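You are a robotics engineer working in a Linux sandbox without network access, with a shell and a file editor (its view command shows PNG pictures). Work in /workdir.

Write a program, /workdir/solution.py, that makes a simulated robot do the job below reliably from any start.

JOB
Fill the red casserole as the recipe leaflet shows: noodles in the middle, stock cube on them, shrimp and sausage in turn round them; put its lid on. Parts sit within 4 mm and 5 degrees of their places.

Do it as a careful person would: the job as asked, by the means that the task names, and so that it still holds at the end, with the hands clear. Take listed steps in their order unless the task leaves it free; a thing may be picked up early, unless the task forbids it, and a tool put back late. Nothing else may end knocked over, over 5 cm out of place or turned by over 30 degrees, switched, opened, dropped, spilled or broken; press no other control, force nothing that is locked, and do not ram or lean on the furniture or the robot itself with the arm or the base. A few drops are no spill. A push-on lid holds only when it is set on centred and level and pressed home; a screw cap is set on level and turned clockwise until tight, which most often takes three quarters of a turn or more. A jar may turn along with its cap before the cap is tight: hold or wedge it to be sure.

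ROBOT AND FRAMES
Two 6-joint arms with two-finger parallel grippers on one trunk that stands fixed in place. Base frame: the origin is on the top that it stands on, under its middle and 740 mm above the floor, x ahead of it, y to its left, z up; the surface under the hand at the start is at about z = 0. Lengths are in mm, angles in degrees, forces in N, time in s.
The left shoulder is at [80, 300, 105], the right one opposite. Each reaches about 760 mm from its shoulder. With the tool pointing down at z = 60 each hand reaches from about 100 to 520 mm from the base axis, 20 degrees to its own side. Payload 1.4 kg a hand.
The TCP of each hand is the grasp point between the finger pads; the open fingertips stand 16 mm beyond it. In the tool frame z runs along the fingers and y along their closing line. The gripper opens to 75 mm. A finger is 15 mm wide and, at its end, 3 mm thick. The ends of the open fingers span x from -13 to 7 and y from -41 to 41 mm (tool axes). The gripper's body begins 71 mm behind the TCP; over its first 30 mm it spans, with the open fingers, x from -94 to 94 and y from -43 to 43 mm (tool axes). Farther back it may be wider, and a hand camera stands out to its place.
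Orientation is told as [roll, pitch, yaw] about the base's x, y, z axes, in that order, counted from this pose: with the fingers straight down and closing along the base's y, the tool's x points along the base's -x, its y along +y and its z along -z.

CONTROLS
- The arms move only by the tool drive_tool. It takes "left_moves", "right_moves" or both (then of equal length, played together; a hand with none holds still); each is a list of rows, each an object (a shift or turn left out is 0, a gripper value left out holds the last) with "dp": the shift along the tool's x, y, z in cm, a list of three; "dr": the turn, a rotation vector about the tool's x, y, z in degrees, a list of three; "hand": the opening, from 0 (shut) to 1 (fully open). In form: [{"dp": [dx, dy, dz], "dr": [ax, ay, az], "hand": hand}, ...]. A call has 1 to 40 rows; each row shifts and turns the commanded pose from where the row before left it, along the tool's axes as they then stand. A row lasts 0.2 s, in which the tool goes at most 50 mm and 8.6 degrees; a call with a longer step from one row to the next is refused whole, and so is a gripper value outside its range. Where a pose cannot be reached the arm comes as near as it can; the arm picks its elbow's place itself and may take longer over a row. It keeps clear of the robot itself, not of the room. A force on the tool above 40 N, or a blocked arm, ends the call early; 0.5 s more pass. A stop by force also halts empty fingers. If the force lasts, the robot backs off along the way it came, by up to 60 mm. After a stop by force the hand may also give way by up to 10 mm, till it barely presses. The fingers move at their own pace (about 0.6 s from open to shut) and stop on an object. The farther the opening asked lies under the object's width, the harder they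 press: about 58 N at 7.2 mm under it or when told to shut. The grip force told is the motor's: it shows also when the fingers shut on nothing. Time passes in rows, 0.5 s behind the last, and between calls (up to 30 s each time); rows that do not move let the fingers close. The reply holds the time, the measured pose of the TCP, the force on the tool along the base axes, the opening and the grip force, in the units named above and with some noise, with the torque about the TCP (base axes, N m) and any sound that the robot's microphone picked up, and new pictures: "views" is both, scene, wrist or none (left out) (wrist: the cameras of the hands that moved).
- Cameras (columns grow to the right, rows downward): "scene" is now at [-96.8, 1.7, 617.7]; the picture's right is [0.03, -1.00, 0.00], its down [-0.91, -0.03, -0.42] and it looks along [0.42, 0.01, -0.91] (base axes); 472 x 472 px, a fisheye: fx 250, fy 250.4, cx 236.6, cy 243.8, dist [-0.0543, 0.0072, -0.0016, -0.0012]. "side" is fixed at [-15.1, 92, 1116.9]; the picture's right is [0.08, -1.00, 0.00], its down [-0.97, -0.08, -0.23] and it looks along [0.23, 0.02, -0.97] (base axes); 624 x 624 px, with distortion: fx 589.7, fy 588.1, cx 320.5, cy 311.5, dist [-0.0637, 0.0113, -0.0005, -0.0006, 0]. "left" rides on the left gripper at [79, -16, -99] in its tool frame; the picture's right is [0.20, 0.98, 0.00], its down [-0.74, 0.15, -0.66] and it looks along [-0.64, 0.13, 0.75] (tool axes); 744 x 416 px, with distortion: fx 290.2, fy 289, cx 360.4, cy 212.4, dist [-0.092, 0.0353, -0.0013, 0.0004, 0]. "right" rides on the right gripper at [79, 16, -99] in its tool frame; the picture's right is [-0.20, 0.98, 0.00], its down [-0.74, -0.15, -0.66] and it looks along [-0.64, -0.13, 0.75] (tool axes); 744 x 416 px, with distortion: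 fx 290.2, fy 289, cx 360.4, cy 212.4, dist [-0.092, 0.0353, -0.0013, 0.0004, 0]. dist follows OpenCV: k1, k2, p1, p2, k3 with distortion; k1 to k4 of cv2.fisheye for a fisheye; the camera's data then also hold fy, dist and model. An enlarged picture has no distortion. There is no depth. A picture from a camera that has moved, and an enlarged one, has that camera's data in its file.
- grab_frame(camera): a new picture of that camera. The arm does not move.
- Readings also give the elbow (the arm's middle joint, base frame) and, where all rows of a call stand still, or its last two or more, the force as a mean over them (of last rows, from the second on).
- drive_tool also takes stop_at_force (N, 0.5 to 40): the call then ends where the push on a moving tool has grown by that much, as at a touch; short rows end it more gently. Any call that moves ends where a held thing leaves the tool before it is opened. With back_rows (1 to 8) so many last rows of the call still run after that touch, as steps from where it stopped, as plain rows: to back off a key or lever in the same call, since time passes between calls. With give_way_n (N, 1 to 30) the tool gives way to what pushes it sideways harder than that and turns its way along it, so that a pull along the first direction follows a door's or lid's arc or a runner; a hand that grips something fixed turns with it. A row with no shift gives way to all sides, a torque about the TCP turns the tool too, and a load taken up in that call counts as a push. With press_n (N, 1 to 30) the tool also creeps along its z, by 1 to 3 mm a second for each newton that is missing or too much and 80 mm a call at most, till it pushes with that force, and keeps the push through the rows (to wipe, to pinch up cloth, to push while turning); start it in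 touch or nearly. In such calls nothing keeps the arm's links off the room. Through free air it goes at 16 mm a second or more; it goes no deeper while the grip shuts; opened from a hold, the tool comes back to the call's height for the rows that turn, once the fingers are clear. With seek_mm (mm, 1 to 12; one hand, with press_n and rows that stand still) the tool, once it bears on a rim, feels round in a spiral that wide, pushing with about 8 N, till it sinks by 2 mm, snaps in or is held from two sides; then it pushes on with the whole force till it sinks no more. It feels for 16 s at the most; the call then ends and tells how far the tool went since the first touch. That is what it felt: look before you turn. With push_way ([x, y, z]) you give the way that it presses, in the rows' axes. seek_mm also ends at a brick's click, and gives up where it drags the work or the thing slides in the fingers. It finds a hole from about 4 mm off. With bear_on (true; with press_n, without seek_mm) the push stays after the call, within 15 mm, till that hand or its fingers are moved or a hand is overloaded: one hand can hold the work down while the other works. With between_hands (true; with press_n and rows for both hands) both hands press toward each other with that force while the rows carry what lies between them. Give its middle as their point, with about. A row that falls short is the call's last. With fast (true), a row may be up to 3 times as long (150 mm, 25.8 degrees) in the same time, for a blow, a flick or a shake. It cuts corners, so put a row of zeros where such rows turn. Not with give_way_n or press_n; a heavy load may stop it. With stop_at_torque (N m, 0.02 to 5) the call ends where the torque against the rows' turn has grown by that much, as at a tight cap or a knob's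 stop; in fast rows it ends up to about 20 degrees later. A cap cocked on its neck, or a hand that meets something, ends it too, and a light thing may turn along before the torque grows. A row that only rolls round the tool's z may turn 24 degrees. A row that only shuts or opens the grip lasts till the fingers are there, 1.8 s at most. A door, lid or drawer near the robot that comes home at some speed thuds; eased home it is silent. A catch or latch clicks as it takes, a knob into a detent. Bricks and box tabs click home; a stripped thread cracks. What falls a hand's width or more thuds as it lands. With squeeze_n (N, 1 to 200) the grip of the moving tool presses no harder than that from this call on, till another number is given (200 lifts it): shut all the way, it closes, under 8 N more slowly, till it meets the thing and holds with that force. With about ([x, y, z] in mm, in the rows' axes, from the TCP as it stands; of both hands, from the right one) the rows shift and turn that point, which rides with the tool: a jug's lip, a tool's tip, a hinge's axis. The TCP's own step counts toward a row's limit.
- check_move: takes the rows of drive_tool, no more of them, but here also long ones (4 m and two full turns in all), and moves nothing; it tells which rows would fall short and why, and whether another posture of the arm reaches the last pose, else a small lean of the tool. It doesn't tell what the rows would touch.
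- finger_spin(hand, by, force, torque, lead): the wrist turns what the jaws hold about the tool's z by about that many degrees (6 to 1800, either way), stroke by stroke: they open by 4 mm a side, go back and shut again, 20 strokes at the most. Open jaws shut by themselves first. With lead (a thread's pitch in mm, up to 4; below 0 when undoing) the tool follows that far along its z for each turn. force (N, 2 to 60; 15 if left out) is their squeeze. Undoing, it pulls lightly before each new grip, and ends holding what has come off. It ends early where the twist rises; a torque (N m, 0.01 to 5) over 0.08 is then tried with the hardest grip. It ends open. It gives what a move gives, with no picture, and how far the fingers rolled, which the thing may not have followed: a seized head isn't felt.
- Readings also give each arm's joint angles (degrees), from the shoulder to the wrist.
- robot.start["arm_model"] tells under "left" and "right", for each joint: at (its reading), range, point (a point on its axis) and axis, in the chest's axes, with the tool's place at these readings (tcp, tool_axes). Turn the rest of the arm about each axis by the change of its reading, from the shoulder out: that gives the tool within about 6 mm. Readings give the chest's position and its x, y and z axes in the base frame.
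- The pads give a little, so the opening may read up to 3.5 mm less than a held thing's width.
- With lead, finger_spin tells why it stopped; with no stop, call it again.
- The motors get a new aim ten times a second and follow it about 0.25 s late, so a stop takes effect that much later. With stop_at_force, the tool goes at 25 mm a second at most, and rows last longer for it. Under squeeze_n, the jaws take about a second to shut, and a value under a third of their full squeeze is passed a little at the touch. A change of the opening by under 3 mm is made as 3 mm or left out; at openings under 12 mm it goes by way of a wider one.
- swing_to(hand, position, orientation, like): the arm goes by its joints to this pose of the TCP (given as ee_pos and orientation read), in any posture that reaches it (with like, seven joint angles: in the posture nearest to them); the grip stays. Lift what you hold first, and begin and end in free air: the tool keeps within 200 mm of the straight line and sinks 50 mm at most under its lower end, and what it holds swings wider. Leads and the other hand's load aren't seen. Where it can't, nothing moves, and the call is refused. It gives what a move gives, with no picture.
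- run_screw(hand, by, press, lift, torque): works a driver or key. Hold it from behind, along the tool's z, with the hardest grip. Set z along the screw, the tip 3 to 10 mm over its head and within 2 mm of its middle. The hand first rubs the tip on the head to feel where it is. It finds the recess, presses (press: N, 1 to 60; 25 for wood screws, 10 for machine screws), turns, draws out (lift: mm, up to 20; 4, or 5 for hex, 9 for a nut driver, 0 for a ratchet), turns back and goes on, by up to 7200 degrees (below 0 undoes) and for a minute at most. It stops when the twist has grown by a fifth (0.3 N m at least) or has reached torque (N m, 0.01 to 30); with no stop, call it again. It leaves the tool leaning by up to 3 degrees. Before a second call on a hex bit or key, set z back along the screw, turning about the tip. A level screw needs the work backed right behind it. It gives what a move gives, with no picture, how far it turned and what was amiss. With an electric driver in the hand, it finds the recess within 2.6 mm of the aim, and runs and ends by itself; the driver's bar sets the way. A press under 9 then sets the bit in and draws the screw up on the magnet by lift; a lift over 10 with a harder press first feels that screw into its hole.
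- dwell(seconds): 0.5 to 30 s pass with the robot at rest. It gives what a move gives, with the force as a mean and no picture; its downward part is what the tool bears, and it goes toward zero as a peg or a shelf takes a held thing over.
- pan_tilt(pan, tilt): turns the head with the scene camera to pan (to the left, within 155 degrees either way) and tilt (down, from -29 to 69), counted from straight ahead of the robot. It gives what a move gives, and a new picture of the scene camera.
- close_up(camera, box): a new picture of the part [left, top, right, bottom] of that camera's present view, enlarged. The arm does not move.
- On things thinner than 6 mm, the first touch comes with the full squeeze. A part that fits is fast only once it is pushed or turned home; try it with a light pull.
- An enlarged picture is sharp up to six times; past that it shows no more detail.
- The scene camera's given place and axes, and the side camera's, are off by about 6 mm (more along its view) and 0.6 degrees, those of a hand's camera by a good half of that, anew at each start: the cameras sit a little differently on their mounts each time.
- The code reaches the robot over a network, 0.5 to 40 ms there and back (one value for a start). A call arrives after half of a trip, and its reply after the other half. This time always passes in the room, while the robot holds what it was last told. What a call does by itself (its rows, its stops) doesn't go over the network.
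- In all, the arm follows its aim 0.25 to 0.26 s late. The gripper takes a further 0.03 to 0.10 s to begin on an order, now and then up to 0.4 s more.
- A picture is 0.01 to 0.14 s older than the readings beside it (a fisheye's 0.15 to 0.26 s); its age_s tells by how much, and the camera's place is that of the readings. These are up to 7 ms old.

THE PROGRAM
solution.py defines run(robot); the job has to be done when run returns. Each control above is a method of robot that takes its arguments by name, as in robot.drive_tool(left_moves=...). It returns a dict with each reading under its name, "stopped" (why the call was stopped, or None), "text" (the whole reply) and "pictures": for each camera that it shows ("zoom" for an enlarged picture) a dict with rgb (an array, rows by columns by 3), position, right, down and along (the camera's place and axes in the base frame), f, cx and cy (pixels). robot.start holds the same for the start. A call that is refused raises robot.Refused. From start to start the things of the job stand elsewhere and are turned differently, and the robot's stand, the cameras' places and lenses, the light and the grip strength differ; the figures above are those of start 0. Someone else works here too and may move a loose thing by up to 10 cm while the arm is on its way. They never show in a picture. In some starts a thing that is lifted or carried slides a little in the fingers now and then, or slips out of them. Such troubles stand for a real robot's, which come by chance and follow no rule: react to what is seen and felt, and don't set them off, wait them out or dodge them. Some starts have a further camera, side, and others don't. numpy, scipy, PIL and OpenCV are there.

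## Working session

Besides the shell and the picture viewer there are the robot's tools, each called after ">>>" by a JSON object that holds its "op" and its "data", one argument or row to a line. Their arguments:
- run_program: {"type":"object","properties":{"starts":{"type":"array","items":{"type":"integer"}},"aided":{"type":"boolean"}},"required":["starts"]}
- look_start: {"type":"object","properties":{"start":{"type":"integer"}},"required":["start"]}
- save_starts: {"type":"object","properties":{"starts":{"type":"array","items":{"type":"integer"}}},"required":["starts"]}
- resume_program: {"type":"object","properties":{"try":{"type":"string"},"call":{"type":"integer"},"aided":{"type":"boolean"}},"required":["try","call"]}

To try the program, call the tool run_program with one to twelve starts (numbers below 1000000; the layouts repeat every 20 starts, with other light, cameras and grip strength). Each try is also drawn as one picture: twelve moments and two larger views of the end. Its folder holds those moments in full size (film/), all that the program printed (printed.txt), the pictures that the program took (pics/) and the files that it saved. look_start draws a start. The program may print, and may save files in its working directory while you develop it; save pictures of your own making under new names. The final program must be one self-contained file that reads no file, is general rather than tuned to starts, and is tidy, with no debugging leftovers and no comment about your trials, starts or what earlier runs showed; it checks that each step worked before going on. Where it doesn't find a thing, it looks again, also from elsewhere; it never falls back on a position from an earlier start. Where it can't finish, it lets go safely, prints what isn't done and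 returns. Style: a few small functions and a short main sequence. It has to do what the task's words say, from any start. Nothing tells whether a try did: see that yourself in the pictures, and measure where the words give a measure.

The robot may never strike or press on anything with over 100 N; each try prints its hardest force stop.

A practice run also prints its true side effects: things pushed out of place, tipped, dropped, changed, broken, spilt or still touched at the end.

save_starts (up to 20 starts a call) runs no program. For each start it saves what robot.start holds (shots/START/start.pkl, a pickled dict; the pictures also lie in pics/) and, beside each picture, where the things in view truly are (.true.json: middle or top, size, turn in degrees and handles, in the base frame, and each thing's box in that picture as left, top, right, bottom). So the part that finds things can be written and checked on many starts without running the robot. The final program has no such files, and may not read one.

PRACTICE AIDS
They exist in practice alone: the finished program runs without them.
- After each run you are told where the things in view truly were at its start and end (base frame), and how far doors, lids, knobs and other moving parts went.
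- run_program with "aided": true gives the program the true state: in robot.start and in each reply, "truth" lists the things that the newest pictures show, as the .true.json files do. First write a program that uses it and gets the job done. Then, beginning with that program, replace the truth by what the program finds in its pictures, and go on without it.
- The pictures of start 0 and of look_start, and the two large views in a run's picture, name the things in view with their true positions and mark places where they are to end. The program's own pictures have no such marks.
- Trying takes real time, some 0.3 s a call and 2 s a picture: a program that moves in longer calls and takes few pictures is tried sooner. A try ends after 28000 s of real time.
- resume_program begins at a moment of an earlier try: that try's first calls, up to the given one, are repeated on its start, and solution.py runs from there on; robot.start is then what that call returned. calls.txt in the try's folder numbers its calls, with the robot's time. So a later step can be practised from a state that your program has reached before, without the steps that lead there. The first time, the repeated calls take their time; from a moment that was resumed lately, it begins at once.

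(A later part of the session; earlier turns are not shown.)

```bash
cd /workdir && wc -l src/*.py && cat src/a_geometry.py src/b_arm.py
```

```text
   93 src/a_geometry.py
  306 src/b_arm.py
  117 src/c_casserole.py
  123 src/d_things.py
  155 src/e_sight.py
  281 src/f_plan.py
  191 src/g_scene.py
  282 src/h_moves.py
  134 src/i_main.py
   63 src/z_debug.py
 1745 total
"""Fills the red casserole as its recipe leaflet shows, then puts the lid on.

Lengths are in mm and angles in degrees. A pose is a 4 x 4 matrix in the base frame.
"""
import re
from contextlib import suppress
from dataclasses import dataclass, field, replace
from functools import cache, cached_property
from itertools import product

import cv2
import numpy as np
from numpy.linalg import inv, norm
from scipy.optimize import least_squares
from scipy.spatial.transform import Rotation


class Trouble(Exception):
    """A step did not work."""


class Hindered(Trouble):
    """The robot's own body is in the way of a move."""


# ---------------------------------------------------------------- poses

def shift(x=0.0, y=0.0, z=0.0):
    offsets = np.stack(np.broadcast_arrays(x, y, z), -1)
    pose = np.tile(np.eye(4), offsets.shape[:-1] + (1, 1))
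    pose[..., :3, 3] = offsets
    return pose


def turn(axis, degrees):
    angle = np.radians(degrees)
    i, j = ('xyz'.index(axis) + 1) % 3, ('xyz'.index(axis) + 2) % 3
    pose = np.tile(np.eye(4), np.shape(angle) + (1, 1))
    pose[..., i, i] = pose[..., j, j] = np.cos(angle)
    pose[..., j, i], pose[..., i, j] = np.sin(angle), -np.sin(angle)
    return pose


def twist(numbers):
    """The pose of a shift and a rotation vector."""
    pose = shift(*numbers[:3])
    pose[:3, :3] = Rotation.from_rotvec(numbers[3:], degrees=True).as_matrix()
    return pose


def untwist(pose):
    return np.r_[pose[:3, 3], Rotation.from_matrix(pose[:3, :3]).as_rotvec(degrees=True)]


def apply(pose, points):
    return np.asarray(points) @ np.swapaxes(pose[..., :3, :3], -1, -2) + pose[..., None, :3, 3]


def heading(pose):
    return np.degrees(np.arctan2(pose[1, 0], pose[0, 0]))


def slant(pose):
    return np.degrees(np.arccos(np.clip(pose[..., 2, 2], -1, 1)))


def difference(pose, other):
    """How far apart two poses are, in mm and in degrees."""
    change = untwist(inv(pose) @ other)
    return norm(change[:3]), norm(change[3:])


def levelled(pose):
    return shift(*pose[:3, 3]) @ turn('z', heading(pose))


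def about(pose, change):
    """The pose shifted, and turned about its own origin, along the base axes."""
    return shift(*pose[:3, 3]) @ change @ shift(*-pose[:3, 3]) @ pose


def grid(*axes):
    return np.array(list(product(*axes)), float)


def circle(radius, z=0.0, count=24):
    angle = np.linspace(0, 2 * np.pi, count, endpoint=False)
    return np.c_[radius * np.cos(angle), radius * np.sin(angle), np.full(count, z)]


def soften(misses):
    """Shrinks large misses, so that they count for little in a least-squares fit."""
    return np.sign(misses) * np.sqrt(np.log1p(misses ** 2))


# ---------------------------------------------------------------- cameras

WARM = np.float32([1, -1.75, .75])


class View:
    """An enlarged picture, which has no distortion, with the pose of its camera and the shapes that block it."""

    def __init__(self, picture, pose, blocks=()):
        self.rgb, self.neutral = picture['rgb'].astype(np.float32), picture['neutral']
        self.focal, self.centre = picture['f'], np.array([picture['cx'], picture['cy']])
        self.pose = pose
        self.clear = np.pad(np.ones(np.subtract(self.rgb.shape[:2], 8), bool), 4) & ~self.silhouette(blocks)

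    @cached_property
    def logs(self):
        return np.log(cv2.GaussianBlur(self.rgb, (0, 0), 1) + 12)

    def contrast(self, weights):
        image = self.logs @ np.float32(weights)
        return image - np.median(image[::4, ::4])

    @cached_property
    def warmth(self):
        """Red and brown are positive, yellow and green negative; wood, white and grey are zero."""
        burnt_out = np.clip((self.rgb[..., 0] - 232) / 15, 0, 1) * np.clip(self.logs @ [10, 0, -10] - 2.6, 0, 1)
        image = self.logs @ WARM
        return image - np.clip(np.median(image[::4, ::4]), self.neutral - .015, self.neutral + .015) + .08 * burnt_out

    def pixels(self, points):
        return flatten(points, self.pose) * self.focal + self.centre

    def rays(self, pixels):
        """Directions in the camera's own axes."""
        return np.c_[(pixels - self.centre) / self.focal, np.ones(len(pixels))]

    def pixel_size(self, point):
        return norm(point - self.pose[:3, 3]) / self.focal

    def at_height(self, point, z):
        """Where the line of sight through a point is at a given height."""
        eye = self.pose[:3, 3]
        return eye + (point - eye) * (z - eye[2]) / (point[2] - eye[2])

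    def sample(self, image, points):
        """The image at a two-dimensional array of points, NaN outside it."""
        pixels = self.pixels(points).astype(np.float32)
        return cv2.remap(np.float32(image), pixels, None, cv2.INTER_LINEAR, borderValue=(np.nan,) * 3)

    def shows(self, points):
        column, row = np.clip(self.pixels(points), 0, np.subtract(self.clear.shape[::-1], 1)).astype(int).T
        return self.clear[row, column]

    def silhouette(self, shapes):
        return fill_hulls(self.rgb.shape[:2], map(self.pixels, shapes))


def flatten(points, camera):
    local = (points - camera[:3, 3]) @ camera[:3, :3]
    return local[..., :2] / np.maximum(local[..., 2:], 1)


def fill_hulls(size, pixel_sets):
    mask = np.zeros(size, np.uint8)
    for pixels in pixel_sets:
        cv2.fillConvexPoly(mask, cv2.convexHull(np.int32(np.clip(pixels, -1e5, 1e5).round())), 1)
    return mask > 0


def camera_pose(picture):
    pose = shift(*picture['position'])
    pose[:3, :3] = Rotation.from_matrix(np.c_[picture['right'], picture['down'], picture['along']]).as_matrix()
    return pose


def close_up(robot, name, pose, points):
    """A picture that just holds the points, or the whole view if there are none."""
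    lens = robot.start['pictures'][name]
    size = np.array(lens['rgb'].shape[1::-1])
    low, high = np.zeros(2), size
    if points is not None:
        local = apply(inv(pose), points)
        aside = norm(local[:, :2], axis=1)
        angle = np.minimum(np.arctan2(aside, local[:, 2]), 1.1)
        out = angle if lens.get('model') == 'fisheye' else np.tan(angle)
        out = out * (1 + lens['dist'][0] * out ** 2 + lens['dist'][1] * out ** 4)
        pixels = local[:, :2] * (lens['f'] * out / aside)[:, None] + [lens['cx'], lens['cy']]
        low, high = np.clip(pixels.min(0), 0, size - 60), np.clip(pixels.max(0), 60, size)
    picture = robot.close_up(camera=name, box=[int(side) for side in np.r_[low, high]])['pictures']['zoom']
    lit = lens['rgb'][lens['rgb'].min(2) > 40]
    return {**picture, 'neutral': np.median(np.log(lit + 12.) @ WARM)}


# ---------------------------------------------------------------- arms

UPPER_ARM, FOREARM, WRIST, ELBOW_BEND = 264.0, 252.2, 74.0, 13.76
LINKS = [shift(x=20), shift(z=UPPER_ARM), shift(z=FOREARM), shift(z=WRIST), shift(), shift(44, 0, 166.3)]
LOWEST = np.array([-130, -80, 22, -85, -82, -114])
HIGHEST = np.array([130, 110, 168, 86, 82, 114])
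DOWN = turn('y', 180)

# How an arm differs from its readings: what is expected, and how far off that may be.
FLAWS = np.array([[0, 0, 0, 0, -.8, 0],                      # shoulder mount
                  [0, 0, 0, 0, 0, 0],                        # camera mount
                  [0, 0, 0, 0, 0, 0],                        # joint offsets
                  [0, .04, .1, .3, .85, 0],                  # sag per N m
                  [.21, .05, .03, .08, .11, .04]])           # slack in the gears
FLAW_SPREAD = np.array([[12, 12, 6, .5, .5, .1], [2, 2, 2.5, .3, .3, .3], [2, 1.5, 1.5, 2.5, 2, 4],
                        [1e-3, .03, .06, .15, .2, 1e-3], [.04, .03, .02, .04, .05, .03]])


def forward(shoulder, joints):
    angles = joints + ELBOW_BEND * np.array([0, 0, -1, 1, 0, 0])
    pose = shoulder
    for number, (axis, link) in enumerate(zip('zyyyxz', LINKS)):
        pose = pose @ turn(axis, angles[..., number]) @ link
    return pose


def inverse(shoulder, pose):
    """The joint angles for tool poses, NaN where the arm is too short."""
    wrist = inv(shoulder) @ pose @ inv(LINKS[5])
    swing = np.degrees(np.arctan2(wrist[..., 1, 3], wrist[..., 0, 3]))
    wrist = turn('z', -swing) @ wrist
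    pitch = np.arctan2(wrist[..., 0, 2], wrist[..., 2, 2]) % (2 * np.pi)
    out = wrist[..., 0, 3] - LINKS[0][0, 3] - WRIST * np.sin(pitch)
    up = wrist[..., 2, 3] - WRIST * np.cos(pitch)
    with np.errstate(invalid='ignore'):
        bend = np.arccos((out ** 2 + up ** 2 - UPPER_ARM ** 2 - FOREARM ** 2) / (2 * UPPER_ARM * FOREARM))
    upper = np.arctan2(out, up) - np.arctan2(FOREARM * np.sin(bend), UPPER_ARM + FOREARM * np.cos(bend))
    elbow = bend + np.radians(ELBOW_BEND)
    lean = -np.arcsin(np.clip(wrist[..., 1, 2], -1, 1))
    roll = np.arctan2(wrist[..., 1, 0], wrist[..., 1, 1])
    return np.degrees(np.stack([np.radians(swing), upper, elbow, pitch - upper - elbow, lean, roll], -1))


def burden(joints):
    """The arm's weight on each joint, in N m."""
    upper, fore, wrist, lean = np.sin(np.radians([joints[1], joints[1:3].sum() - ELBOW_BEND,
                                                  joints[1:4].sum(), joints[4]]))
    return np.r_[0, np.cumsum([1.6 * wrist, 5 * fore, 8.5 * upper])[::-1], -.6 * lean, 0]


def rows_through(poses):
    return [{'dp': list(move[:3] / 10), 'dr': list(move[3:])} for move in map(untwist, inv(poses[:-1]) @ poses[1:])]


def fingers(opening):
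    """The two fingers in the tool's axes, amply."""
    sections = ((18, -8, 6), (-12, -32, 8.5), (-37, -54, 18), (-55, -96, 26))
    return [np.array([(x, side * (opening / 2 + y), z) for z, back, thick in sections
                      for x, y in product((back, 10), (-2.5, thick))]) for side in (1, -1)]


class Arm:
    """One arm with its camera. `motors` are the angles it reads, `joints` the true ones."""

    def __init__(self, robot, name):
        self.robot, self.name = robot, name
        self.side = 1 if name == 'left' else -1
        self.origin = shift(60, 300 * self.side, 105)
        self.parked = np.array([30. * self.side, -25, 80, 80, 0, 0])
        self.flaws = FLAWS.copy()
        self.read(robot.start)
        self.mount = inv(forward(self.origin, self.motors)) @ camera_pose(robot.start['pictures'][name])
        self.aim, self.load = self.motors, None
        self.friction, self.bias = np.array([.45, 1.3, 1, 1.1, .9, .9]), np.zeros(6)
        self.way, self.turned_at, self.play_then = np.zeros(6), self.motors, np.zeros(6)

    def read(self, reply):
        pose = shift(*reply[self.name + '_ee_pos'])
        pose[:3, :3] = Rotation.from_euler('xyz', reply[self.name + '_orientation'], degrees=True).as_matrix()
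        self.motors = inverse(self.origin, pose @ DOWN)
        self.opening = reply[self.name + '_opening']

    def play(self, motors):
        """Where each joint is within its slack, from -1 to 1."""
        return np.clip(self.play_then - (motors - self.turned_at) / np.maximum(self.flaws[4], .01), -1, 1)

    def true_joints(self, motors, play):
        return motors + self.flaws[2] + self.flaws[3] * burden(motors) + self.flaws[4] * play

    def camera_at(self, motors, play):
        return forward(self.shoulder, self.true_joints(motors, play)) @ self.lens

    @property
    def shoulder(self):
        return self.origin @ twist(self.flaws[0])

    @property
    def lens(self):
        return self.mount @ twist(self.flaws[1])

    @property
    def joints(self):
        return self.true_joints(self.motors, self.play(self.motors))

    @property
    def pose(self):
        return forward(self.shoulder, self.joints)

    def spare(self, joints):
        """Degrees left to the nearest joint limit, negative when out of reach."""
        motors = joints - self.flaws[2]
        return np.nan_to_num(np.minimum(motors - LOWEST, HIGHEST - motors).min(-1), nan=-99)

    def look(self, points=None):
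        picture = close_up(self.robot, self.name, self.pose @ self.lens, points)
        self.motors = inverse(self.origin, camera_pose(picture) @ inv(self.mount))
        view = View(picture, self.pose @ self.lens, [apply(self.pose, finger) for finger in fingers(self.opening)])
        view.posture = self.motors, self.play(self.motors)
        return view

    def lead(self, motors):
        """How far the aim has to be ahead of the motors to overcome their friction and the load."""
        load = np.r_[1, .45 + .095 * abs(burden(motors)[1]), 1, 1, 1, 1]
        return self.way * self.friction * load + self.bias

    def rows_to(self, aim, step):
        aim = np.clip(aim, LOWEST - 1.5, HIGHEST + 1.5)
        span = aim - self.aim
        lengths = np.abs(span) @ np.array([11, 11, 9, 4.3, 3, .8]), np.abs(span).sum()
        for count in range(1, int(max(lengths[0] / step, lengths[1] / 8)) + 2):
            poses = forward(self.origin, self.aim + span * np.linspace(0, 1, count + 1)[:, None])
            rows = rows_through(poses)
            if all(norm(row['dp']) <= step / 10 and norm(row['dr']) <= 8 for row in rows):
                break
        self.aim = aim
        return rows

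    def allowed(self, path, opening):
        """Whether the robot's own body leaves room to go through true joint angles, once at the first of them."""
        way = np.vstack([np.linspace(self.joints, path[0], 4)[:-1], path])
        aims = [2 * joints - self.true_joints(joints, 0) for joints in way[1:]]
        aims = np.clip(aims + np.sign(np.diff(way, axis=0)) * self.friction, LOWEST - 1.5, HIGHEST + 1.5)
        rows = rows_through(forward(self.origin, np.vstack([self.aim, aims])))
        text = self.robot.check_move(**{self.name + '_moves': [{**row, 'hand': opening / 75} for row in rows]})['text']
        return all(int(last_short) < 3 for last_short in re.findall(r'(\d+) \(row', text))

    def back_away(self):
        """Moves up and away from the nearest part of the robot's body."""
        pose = forward(self.origin, self.aim)
        away = min(pose[:2, 3] - [(0, 0), (60, 300), (60, -300)], key=norm)
        self.drive(self.rows_to(inverse(self.origin, shift(*22 * away / norm(away), 20) @ pose), 20))

    def drive(self, rows, **options):
        for first in range(0, len(rows), 40):
            reply = self.robot.drive_tool(**{self.name + '_moves': rows[first:first + 40]}, **options)
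            self.read(reply)
            if reply['stopped'] or 'short' in reply['text']:
                print('STOP', reply['stopped'], [x[:150] for x in reply['text'].split('\n') if 'short' in x], self.aim.round(1), self.motors.round(1))  # DEBUG
                self.aim, self.way, self.bias = self.motors, np.zeros(6), np.zeros(6)
                trouble = Hindered if 'would meet' in reply['text'] else Trouble
                raise trouble(f"the {self.name} arm was stopped: {reply['stopped'] or 'it fell short'}")

    def follow(self, path, step=40):
        """Goes through true joint angles, at most `step` mm in a row."""
        rows, motors, aim_before = [], self.motors, self.aim
        for joints in path:
            change = joints - self.true_joints(motors, self.play(motors))
            moving = np.abs(change) > .07
            turning = moving & (np.sign(change) != self.way)
            if turning.any():
                self.play_then = np.where(turning, self.play(motors), self.play_then)
                self.turned_at = np.where(turning, motors, self.turned_at)
                self.way = np.where(turning, np.sign(change), self.way)
                rows += self.rows_to(np.where(turning, motors + self.lead(motors), self.aim), 40)
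            motors = np.where(moving, 2 * joints - self.true_joints(joints, -self.way), motors)
            rows += self.rows_to(np.where(moving, motors + self.lead(motors), self.aim), step)
        self.drive(rows + [{}] * (2 if step > 15 else 0))
        surplus = np.where(self.aim != aim_before, self.aim - self.motors - self.lead(self.motors), 0)
        usual = np.clip(surplus, -.5, .5)
        self.friction = np.clip(self.friction + .12 * usual * self.way, .2, 2.5)
        self.bias = np.clip(self.bias + .12 * usual + .7 * (surplus - usual), -1.5, 1.5)

    def line(self, pose, step=12):
        """Goes straight to a tool pose."""
        start = self.pose
        move = untwist(inv(start) @ pose)
        shares = np.linspace(0, 1, int(norm(move[:3]) / 12) + 2)[1:]
        path = inverse(self.shoulder, np.array([start @ twist(move * share) for share in shares]))
        if self.spare(path).min() < -2:
            raise Trouble(f'the {self.name} arm cannot reach')
        self.follow(path, step)

    def settle(self, pose, within=1.0):
        """Brings the tool to a pose, at the last with the joints that step most finely."""
        def miss(actual):
            return np.r_[(pose - actual)[:3, 3], heading(pose @ inv(actual))]

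        for _ in range(6):
            now, joints = miss(self.pose), self.joints
            if norm(now * [1, 1, .7, .7]) < within:
                break
            fine = np.eye(6)[[1, 3, 4, 5]]
            effects = np.array([now - miss(nudged) for nudged in forward(self.shoulder, joints + fine)])
            change = np.linalg.solve(effects.T, now) @ fine
            if np.abs(change[:5]).max() < 1.2 and self.spare(joints + change) > 0:
                self.follow([joints + change], 12)
            else:
                self.line(pose)

    def grip(self, opening, **options):
        self.drive([{'hand': opening / 75}], **options)
```

```bash
cd /workdir && cat src/c_casserole.py src/d_things.py src/e_sight.py
```

```text
# ---------------------------------------------------------------- the casserole
# Its own frame: the origin under its middle, x to the right and y along the handles, as on the leaflet.

RIM_RADIUS, RIM_Z, FLOOR_Z = 110.0, 68.0, 5.0
HANDLE_Z = 54.0


def handle_marks():
    """Points on the middle line of the two handles, and the level direction across it."""
    legs = [([side * (30.2 - .15 * (out - 118)), end * out, HANDLE_Z], [side, .15 * end, 0])
            for end, side, out in product((1, -1), (1, -1), range(120, 136, 3))]
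    return np.array(legs).transpose(1, 0, 2)


def ridges(view, image, points, across, width, reach, contrast):
    """Finds a bright line of the image near each point; gives which were found, and their rays."""
    offsets = np.arange(-reach - width, reach + width + .1, .25)
    side = int(width * 4)
    profiles = view.sample(image, points[:, None] + across[:, None] * offsets[:, None])
    height = np.nan_to_num(profiles[:, side:-side] - np.maximum(profiles[:, :-2 * side], profiles[:, 2 * side:]))
    found = np.flatnonzero(height.max(1) > contrast)
    window = height[found].argmax(1)[:, None] + np.arange(2 * side + 1)
    bump = profiles[found[:, None], window]
    bump = np.nan_to_num(np.clip(bump - (bump[:, [side]] + bump[:, [0, -1]].max(1)[:, None]) / 2, 0, None))
    middle = (bump * offsets[window]).sum(1) / bump.sum(1)
    return found, view.rays(view.pixels(points[found] + across[found] * middle[:, None]))


def rim_image(view):
    rgb = cv2.GaussianBlur(view.rgb, (0, 0), .7)
    return (rgb[..., 0] - rgb[..., 1:].mean(2)) / (rgb.sum(2) + 30)


def handle_image(view):
    return -np.log(cv2.GaussianBlur(view.rgb, (0, 0), .7)[..., 0].clip(45))


def sight_marks(view, pot, reach):
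    """The rim's red line and the black handles: points, directions along them, and the rays that show them."""
    marks = []
    for image, (points, across), width, contrast in (
            (rim_image(view), (circle(RIM_RADIUS, RIM_Z, 120), circle(1, 0, 120)), 3.25, .05),
            (handle_image(view), handle_marks(), 10, .35)):
        image = np.where(view.clear, image, np.nan)
        found, rays = ridges(view, image, apply(pot, points), across @ pot[:3, :3].T, width, reach, contrast)
        marks.append([points[found], np.cross([0, 0, 1], across[found]), rays])
    return np.concatenate(marks, axis=1)


def mark_misses(marks, camera, pot):
    """By how many mm the rays miss their marks."""
    points, along, rays = marks
    local = inv(pot) @ camera
    normals = np.cross(rays @ local[:3, :3].T, along)
    return ((points - local[:3, 3]) * normals).sum(1) / norm(normals, axis=1)


def fit_casserole(view, pot, reach, spread):
    """The casserole's pose as this view shows it, within a spread in its own axes, and the marks that fit it."""
    change = np.zeros(6)
    for reach, scale in ((reach, reach / 6), (min(reach, 8), 1), (4, .4), (3, .3)):
        marks = sight_marks(view, pot @ twist(change), reach)
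        change = least_squares(
            lambda x: np.r_[soften(mark_misses(marks, view.pose, pot @ twist(x)) / scale) / 2, x / spread], change).x
    pot = pot @ twist(change)
    return pot, marks[:, np.abs(mark_misses(marks, view.pose, pot)) < .9]


def calibrate(arm, scene):
    """Learns how the arm differs from its readings, from pictures of the casserole in many postures."""
    views = []
    for joints in calibration_postures(arm, scene):
        travel(arm, scene, joints)
        views.append(arm.look())

    def misses(numbers):
        arm.flaws = FLAWS + numbers.reshape(FLAWS.shape) * FLAW_SPREAD
        return np.concatenate([mark_misses(marks, arm.camera_at(*view.posture), scene.pot)
                               for view, marks in sightings] + [[]])

    numbers = np.zeros(FLAWS.size)
    for reach in (32, 20, 8):
        for view in views:
            view.pose = arm.camera_at(*view.posture)
        sightings = [(view, fit_casserole(view, scene.pot, reach, [reach, reach, 5, 1, 1, 3])[1])
                     for view in views]
        sightings = [(view, marks) for view, marks in sightings if marks.shape[1] >= 40]
        numbers = least_squares(lambda x: np.r_[.6 * soften(misses(x) * 8 / reach), x], numbers).x
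    error = np.abs(misses(numbers))
    print('cal', arm.name, len(sightings), np.percentile(error, [50, 90]).round(2), arm.flaws[:3].round(1).tolist())  # DEBUG
    if len(sightings) < 6 or np.percentile(error, 75) > 1.2:
        raise Trouble(f'the {arm.name} arm could not be calibrated')


def calibration_postures(arm, scene, count=10):
    """Widely differing postures from which the hand's camera has a good view of the rim."""
    x, y = scene.pot[:2, 3]
    low, high = [150, y - 330, TRAVEL_Z, -10, -20, -105], [x + 80, y + 150, TRAVEL_Z + 50, 45, 20, 105]
    x, y, z, tilt, lean, roll = np.random.default_rng(0).uniform(low, high, (5000, 6)).T
    swing = np.degrees(np.arctan2(y - arm.origin[1, 3], x - arm.origin[0, 3]))
    poses = shift(x, y, z) @ turn('z', swing) @ turn('y', 180 - tilt) @ turn('x', lean) @ turn('z', roll)
    joints = inverse(arm.shoulder, poses)
    cameras = inv(poses @ arm.lens) @ scene.pot
    rim = apply(cameras, circle(RIM_RADIUS, RIM_Z))
    across, down = rim[..., 0] / np.abs(rim[..., 2]), rim[..., 1] / np.abs(rim[..., 2])
    seen = (rim[..., 2] > 0) & (np.abs(across) < 1.2) & (np.abs(down) < .68) & (np.abs(across) > down + .4)
    above = apply(inv(cameras), np.zeros((1, 3)))[:, 0] - [0, 0, RIM_Z]
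    good = (arm.spare(joints) > 4) & (seen.mean(1) > .55) & (norm(above[:, :2], axis=1) < 1.6 * above[:, 2])
    joints = joints[good][clearance(arm, scene, poses[good], 75) > 18]
    if len(joints) < count:
        raise Trouble(f'the {arm.name} arm has no view of the casserole')
    chosen = [0]
    while len(chosen) < count:
        chosen.append(norm((joints[:, None] - joints[chosen]) * [2, 1.5, 1, 1, 1, .5], axis=2).min(1).argmax())
    return sorted(joints[chosen], key=lambda posture: posture[5])


# ---------------------------------------------------------------- the things

@dataclass(eq=False)
class Kind:
    name: str
    half: tuple              # half its size
    rounding: float          # the corner radius of its outline from above
    pieces: list             # point sets whose convex hulls make up its shape
    turns: int               # how often it looks the same in a full turn
    warmth: tuple = ()       # the range of its colour, from the end that is nearer to zero
    glossy: bool = False     # whether its lower half takes on the colour of the ground
    grip_yaws: tuple = ()    # ways in which the fingers may close on it
    rough_yaws: tuple = ()   # further ways, in which it may turn as they close
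    tip_gap: float = 6       # how far the fingertips stay above its foot
    squeeze: float = 6       # N
    upright: 'Kind' = None   # what it is when stood up, if it lies on its side

    @property
    def family(self):
        return self.upright or self


@dataclass(eq=False)
class Solid:
    """A box with rounded upright edges."""
    pose: np.ndarray
    half: tuple
    rounding: float = 0

    def distance(self, points):
        local = np.abs(apply(inv(self.pose), points)) - self.half
        corner = local[..., :2] + self.rounding
        side = norm(np.maximum(corner, 0), axis=-1) + np.minimum(corner.max(-1), 0) - self.rounding
        return np.hypot(np.maximum(side, 0), np.maximum(local[..., 2], 0)) + np.minimum(
            np.maximum(side, local[..., 2]), 0)

    def corners(self):
        return np.maximum(apply(self.pose, block(self.half, 0)), [-np.inf, -np.inf, 0])


@dataclass(eq=False)
class Thing:
    kind: Kind
    pose: np.ndarray
    quality: float = 1                           # how well its outline fitted
    surveyed: np.ndarray = None                  # its place as the head's camera saw it
    failed: list = field(default_factory=list)   # the moves that did not work on it

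    @property
    def middle(self):
        return self.pose[:3, 3]

    @property
    def solid(self):
        return Solid(self.pose, self.kind.half, self.kind.rounding)

    def shapes(self, grown=0):
        return [apply(self.pose, piece * (1 + grown / np.array(self.kind.half))) for piece in self.kind.pieces]


def lathe(*rings):
    return np.vstack([circle(radius, z, 36) for radius, z in rings])


def block(half, bevel):
    return np.vstack([grid((1, -1), (1, -1), (1, -1)) * (np.array(half) - bevel * (1 - axis)) for axis in np.eye(3)])


def chain(*beads):
    """A bent body through beads given by x, y, z, radius and half height."""
    ball = np.vstack([circle(np.cos(angle), np.sin(angle), 16) for angle in np.radians(range(-88, 89, 22))])
    beads = [ball * [radius, radius, height] + [x, y, z] for x, y, z, radius, height in beads]
    return [np.vstack(pair) for pair in zip(beads, beads[1:])]


def fallen(kind):
    """The same thing on its side, with its axis along x."""
    return replace(kind, half=kind.half[::-1], rounding=min(kind.rounding, 4), turns=2, upright=kind,
                   pieces=[apply(turn('y', 90), piece) for piece in kind.pieces],
                   grip_yaws=(0, 90), rough_yaws=(20, 40, 70, 110, 140, 160))


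def alike(kind):
    """The turns that leave a thing looking the same."""
    return turn('z', np.arange(kind.turns) * 360 / kind.turns)


def nearest_alike(kind, pose, other):
    """The same thing's pose, turned as nearly like another as it looks the same."""
    poses = pose @ alike(kind)
    return poses[(poses[:, :3, :3] * other[:3, :3]).sum((1, 2)).argmax()]


NOODLES = Kind('noodle block', (23, 45, 12), 0, [block((23, 44.5, 10), 2.6)], 2, (-.12, -.33),
               grip_yaws=(90,), rough_yaws=(65, 77, 103, 115), squeeze=12)
SHRIMP = Kind('shrimp', (20.5, 16.5, 7.5), 13,
              chain((-11.5, -9.9, -1.8, 7.6, 5.7), (-14.2, -1.8, -.3, 7.2, 5.3), (-9.4, 5.5, .3, 8.7, 7.2),
                    (-1.6, 8.7, .3, 8.9, 7.3), (7, 5.3, 0, 9.7, 8.2), (11.5, -4, 0, 9.8, 7)), 1, (.05, 2),
              grip_yaws=(85, 95, 105, -75, -85, -95), rough_yaws=(*range(-60, 61, 20), *range(120, 241, 20)),
              tip_gap=1.5)
SAUSAGE = Kind('sausage', (16.5, 16.5, 14), 16.5,
               [lathe((13.8, -13.6), (15.8, -10.4), (16.7, -4), (16.7, 4), (15.8, 10.4), (13.8, 13.6))], 24, (.15, 2),
               glossy=True, grip_yaws=(0,))
CUBE = Kind('stock cube', (10.5, 10.5, 9.5), 0, [block((10.5, 10.5, 9.5), .6)], 4, (.05, 2),
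            grip_yaws=(0,), rough_yaws=(15, 30, 60, 75), tip_gap=4)
KNOB = Kind('lid', (17, 17, 6), 17, [lathe((16, -6), (17, -4), (17, 4), (15, 6)), lathe((8, -6), (8, -20)),
                                     lathe((15, -22), (9, -18))], 24, grip_yaws=(0,), tip_gap=-3, squeeze=200)
HOLED_ROUND = Kind('holed sausage round', (17, 17, 10.5), 17, [lathe((15, -10.5), (17, 0), (15, 10.5))], 24, (.15, 2))
PEPPER = Kind('pepper square', (16, 16, 5), 5, [block((16, 16, 5), 3)], 4, (-.35, -3))
BLADE = Kind('shut fingers', (9, 0, 12), 0, [block((9, 0, 12), 0)], 2, grip_yaws=(0,), tip_gap=7)
FINGER_BACK = 4.5
POSTURES = {SAUSAGE: [SAUSAGE, fallen(SAUSAGE)], PEPPER: [PEPPER], NOODLES: [NOODLES], SHRIMP: [SHRIMP],
            CUBE: [CUBE, fallen(CUBE)]}
KNOB_Z, LID_RADIUS, SEAT_Z = 52.0, 113.0, 60.0

# The leaflet's steps: what goes in, and its places in the casserole's frame.
QUARTERS = turn('z', [0, 90, 180, 270])
RECIPE = [(NOODLES, shift([23.8, -23.8], 0, FLOOR_Z + 12)),
          (SHRIMP, QUARTERS @ shift(-27.1, 76.3, FLOOR_Z + 7.5) @ turn('z', -6)),
          (SAUSAGE, QUARTERS @ shift(29.3, 71, FLOOR_Z + 14)),
          (CUBE, shift([0], 0, FLOOR_Z + 24 + 9.5))]


# ---------------------------------------------------------------- seeing things

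def tone(view, kind):
    """1 where the picture has the colour of the kind, 0 on what lies behind it."""
    if kind is KNOB:
        return np.clip(-view.contrast([1, 0, 0]) / .3 - .7, 0, 1) * np.clip(2 - np.abs(view.warmth) / .05, 0, 1)
    return np.clip(view.warmth / (kind.warmth[0] * .7 + np.sign(kind.warmth[0]) * .06), 0, 1)


def hull_order(flat):
    return cv2.convexHull(np.float32(flat * 1000), returnPoints=False)[:, 0]


def covered(points, corners):
    """Which flat points lie within a convex polygon."""
    sides, offsets = np.roll(corners, -1, 0) - corners, points[:, None] - corners
    return (sides[:, 0] * offsets[..., 1] - sides[:, 1] * offsets[..., 0] > 0).all(1)


def outline(kind, camera):
    """Points round a thing's outline, and the directions along it and out of it; all in the thing's axes."""
    loops = [piece[hull_order(flatten(piece, camera))] for piece in kind.pieces]
    found = []
    for loop in loops:
        loop = np.vstack([loop, loop[0]])
        way = np.r_[0, np.cumsum(norm(np.diff(flatten(loop, camera), axis=0), axis=1))] * norm(camera[:3, 3])
        stops = np.arange(0, way[-1], max(kind.half) / 14)
        behind, points, ahead = (np.array([np.interp(stops + lead, way, axis, period=way[-1]) for axis in loop.T]).T
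                                 for lead in (-1, 0, 1))
        out = np.cross(ahead - behind, points - camera[:3, 3])
        found.append([points, ahead - behind, out / norm(out, axis=1)[:, None]])
    found = np.concatenate(found, axis=1)
    beside = flatten(found[0] + .05 * found[2], camera)
    return found[:, ~np.any([covered(beside, flatten(loop, camera)) for loop in loops], axis=0)]


def steps(view, image, points, out, reach):
    """Finds where the image drops from 1 to 0 near each point; gives which were found, and their rays."""
    side, pitch = 7, .25
    offsets = np.arange(-reach - side * pitch, reach + side * pitch + .1, pitch)
    profiles = view.sample(image, points[:, None] + out[:, None] * offsets[:, None])
    windows = np.lib.stride_tricks.sliding_window_view(profiles, 2 * side + 1, axis=1)
    drop = np.nan_to_num(windows[..., :side].mean(2) - windows[..., -side:].mean(2))
    drop *= 1 - .3 * np.abs(offsets[side:-side]) / reach
    found = np.flatnonzero(drop.max(1) > .3)
    best = drop[found].argmax(1)
    window = windows[found, best]
    high, low = window[:, :3].mean(1), window[:, -3:].mean(1)
    share = np.clip((window.mean(1) - low) / np.maximum(high - low, .1), 0, 1)
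    edge = offsets[side + best] + (share - .5) * (2 * side + 1) * pitch
    return found, view.rays(view.pixels(points[found] + out[found] * edge[:, None]))


def sight_outline(view, image, kind, pose, reach):
    """The marks on the part of a thing's outline that is in sight, and how many there should be."""
    points, along, out = outline(kind, inv(pose) @ view.pose)
    spots = apply(pose, points)
    shown = np.flatnonzero(view.shows(spots) & (spots[:, 2] > pose[2, 3] - (5 if kind.glossy else 99)))
    if not len(shown):
        return np.zeros((3, 0, 3)), 0
    found, rays = steps(view, image, spots[shown], out[shown] @ pose[:3, :3].T, reach)
    return np.array([points[shown[found]], along[shown[found]], rays]), len(shown)


def fit_thing(views, kind, pose, spread, reach=6):
    """The pose that fits the outlines best within a spread along the base axes, and how well, from 0 to 1."""
    def misses(change):
        moved = about(pose, twist(change))
        return [mark_misses(marks, view.pose, moved) for view, (marks, _) in zip(views, sightings)]

    images, change = [tone(view, kind) for view in views], np.zeros(6)
    for reach in np.linspace(reach, 2.5, 3):
        sightings = [sight_outline(view, image, kind, about(pose, twist(change)), reach)
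                     for view, image in zip(views, images)]
        change = least_squares(lambda x: np.r_[soften(np.concatenate(misses(x)) * 3 / reach) / 2, x / spread],
                               change, x_scale=spread, ftol=1e-3).x
    qualities = [np.exp(-(miss / (1 + view.pixel_size(pose[:3, 3]))) ** 2).sum() / count
                 for view, miss, (_, count) in zip(views, misses(change), sightings) if count >= 20]
    return about(pose, twist(change)), min(qualities, default=0)


def match(view, kind, spot, reach, ground):
    """The level pose near a spot at which a thing's silhouette best covers its colour."""
    sight = (spot - view.pose[:3, 3]) / norm(spot - view.pose[:3, 3])
    across = np.cross(view.pose[:3, 1], sight) / norm(np.cross(view.pose[:3, 1], sight))
    plane = np.array([across, np.cross(sight, across)])
    size = int(norm(kind.half)) + 6
    offsets = np.arange(-size - reach, size + reach + 1)
    image = np.where(view.clear, tone(view, kind) - .5, 0)
    patch = np.nan_to_num(view.sample(image, spot + np.dstack(np.meshgrid(offsets, offsets)) @ plane))
    options = []
    for spin in turn('z', np.arange(0, 360 / kind.turns, 15)):
        inside = np.uint8(fill_hulls((2 * size + 1,) * 2, (apply(spin, p) @ plane.T + size for p in kind.pieces)))
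        template = 2 * np.float32(inside) - cv2.dilate(inside, np.ones((7, 7)))
        _, score, _, corner = cv2.minMaxLoc(cv2.matchTemplate(patch, template, cv2.TM_CCORR))
        options.append((score, spot + np.subtract(corner, reach) @ plane, spin))
    _, point, spin = max(options, key=lambda option: option[0])
    for _ in range(2):
        point = view.at_height(point, ground(point, kind) + kind.half[2])
    return shift(*point) @ spin


def recognise(views, starts):
    """The kind, pose and quality that fit best from some first guesses; level unless two views show a clear tilt."""
    rise = .5 if len(views) == 1 else 4
    fits = [(kind, *fit_thing(views, kind, levelled(pose), [6, 6, rise, .2, .2, 15])) for kind, pose in starts]
    if len(views) > 1 and max(fit[2] for fit in fits) < .87:
        for (kind, pose, _), (x, y) in product(list(fits), ((1, 0), (-1, 0), (0, 1), (0, -1))):
            pose, quality = fit_thing(views, kind, about(pose, twist([0, 0, 0, 22 * x, 22 * y, 0])),
                                      [6, 6, rise, 15, 15, 15])
            fits.append((kind, pose, quality - (.08 if 10 < slant(pose) < 55 else 1)))
    return max(fits, key=lambda fit: fit[2])


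def guesses(view, family, spot, reach, ground):
    return [(kind, match(view, kind, spot, reach, ground)) for kind in POSTURES.get(family, [family])]


def has_hole(view, pose):
    """Whether the top of an upright piece of sausage has a dark hole in it."""
    top = view.at_height(pose[:3, 3] + [0, 0, 10.5], pose[2, 3] + 10.5)
    patch = view.sample(view.logs[..., 0], top + grid(range(-7, 8), range(-7, 8), [0])[None])
    return np.percentile(patch, 6) < np.percentile(patch, 75) - .55


def has_colours(view, thing, coloured):
    """Whether most of a thing has its colour, with a red tail on a shrimp and nothing red about the cube."""
    body = view.silhouette(thing.shapes()) & view.clear
    red = (view.warmth[body] > .22).sum() / max(body.sum(), 1)
    return coloured[body].sum() > .6 * body.sum() and {SHRIMP: red > .03, CUBE: red < .03}.get(thing.kind.family, True)


def find_things(view, free, ground):
    """The things within the free part of a picture."""
    things = []
    for family in POSTURES:
        low, high = sorted(family.warmth)
        coloured = (view.warmth > low) & (view.warmth < high) & ((view.contrast([1, -1, 0]) > 0) | (low < 0))
        mask = cv2.morphologyEx(np.uint8(coloured & free), cv2.MORPH_CLOSE, np.ones((3, 3)))
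        for _ in range(16):
            _, deepest, _, pixel = cv2.minMaxLoc(cv2.distanceTransform(mask, cv2.DIST_L2, 3))
            spot = view.at_height(apply(view.pose, view.rays([pixel]))[0], 20)
            if deepest * view.pixel_size(spot) < .55 * min(family.half):
                break
            cv2.circle(mask, pixel, int(deepest * 1.3), 0, -1)
            thing = Thing(*recognise([view], guesses(view, family, spot, int(max(family.half)), ground)))
            if thing.quality > .4 and has_colours(view, thing, coloured & free):
                if family is SAUSAGE and has_hole(view, thing.pose):
                    thing.kind = HOLED_ROUND
                things.append(thing)
                free = free & ~view.silhouette(thing.shapes(2))
                mask &= free
    return things
```

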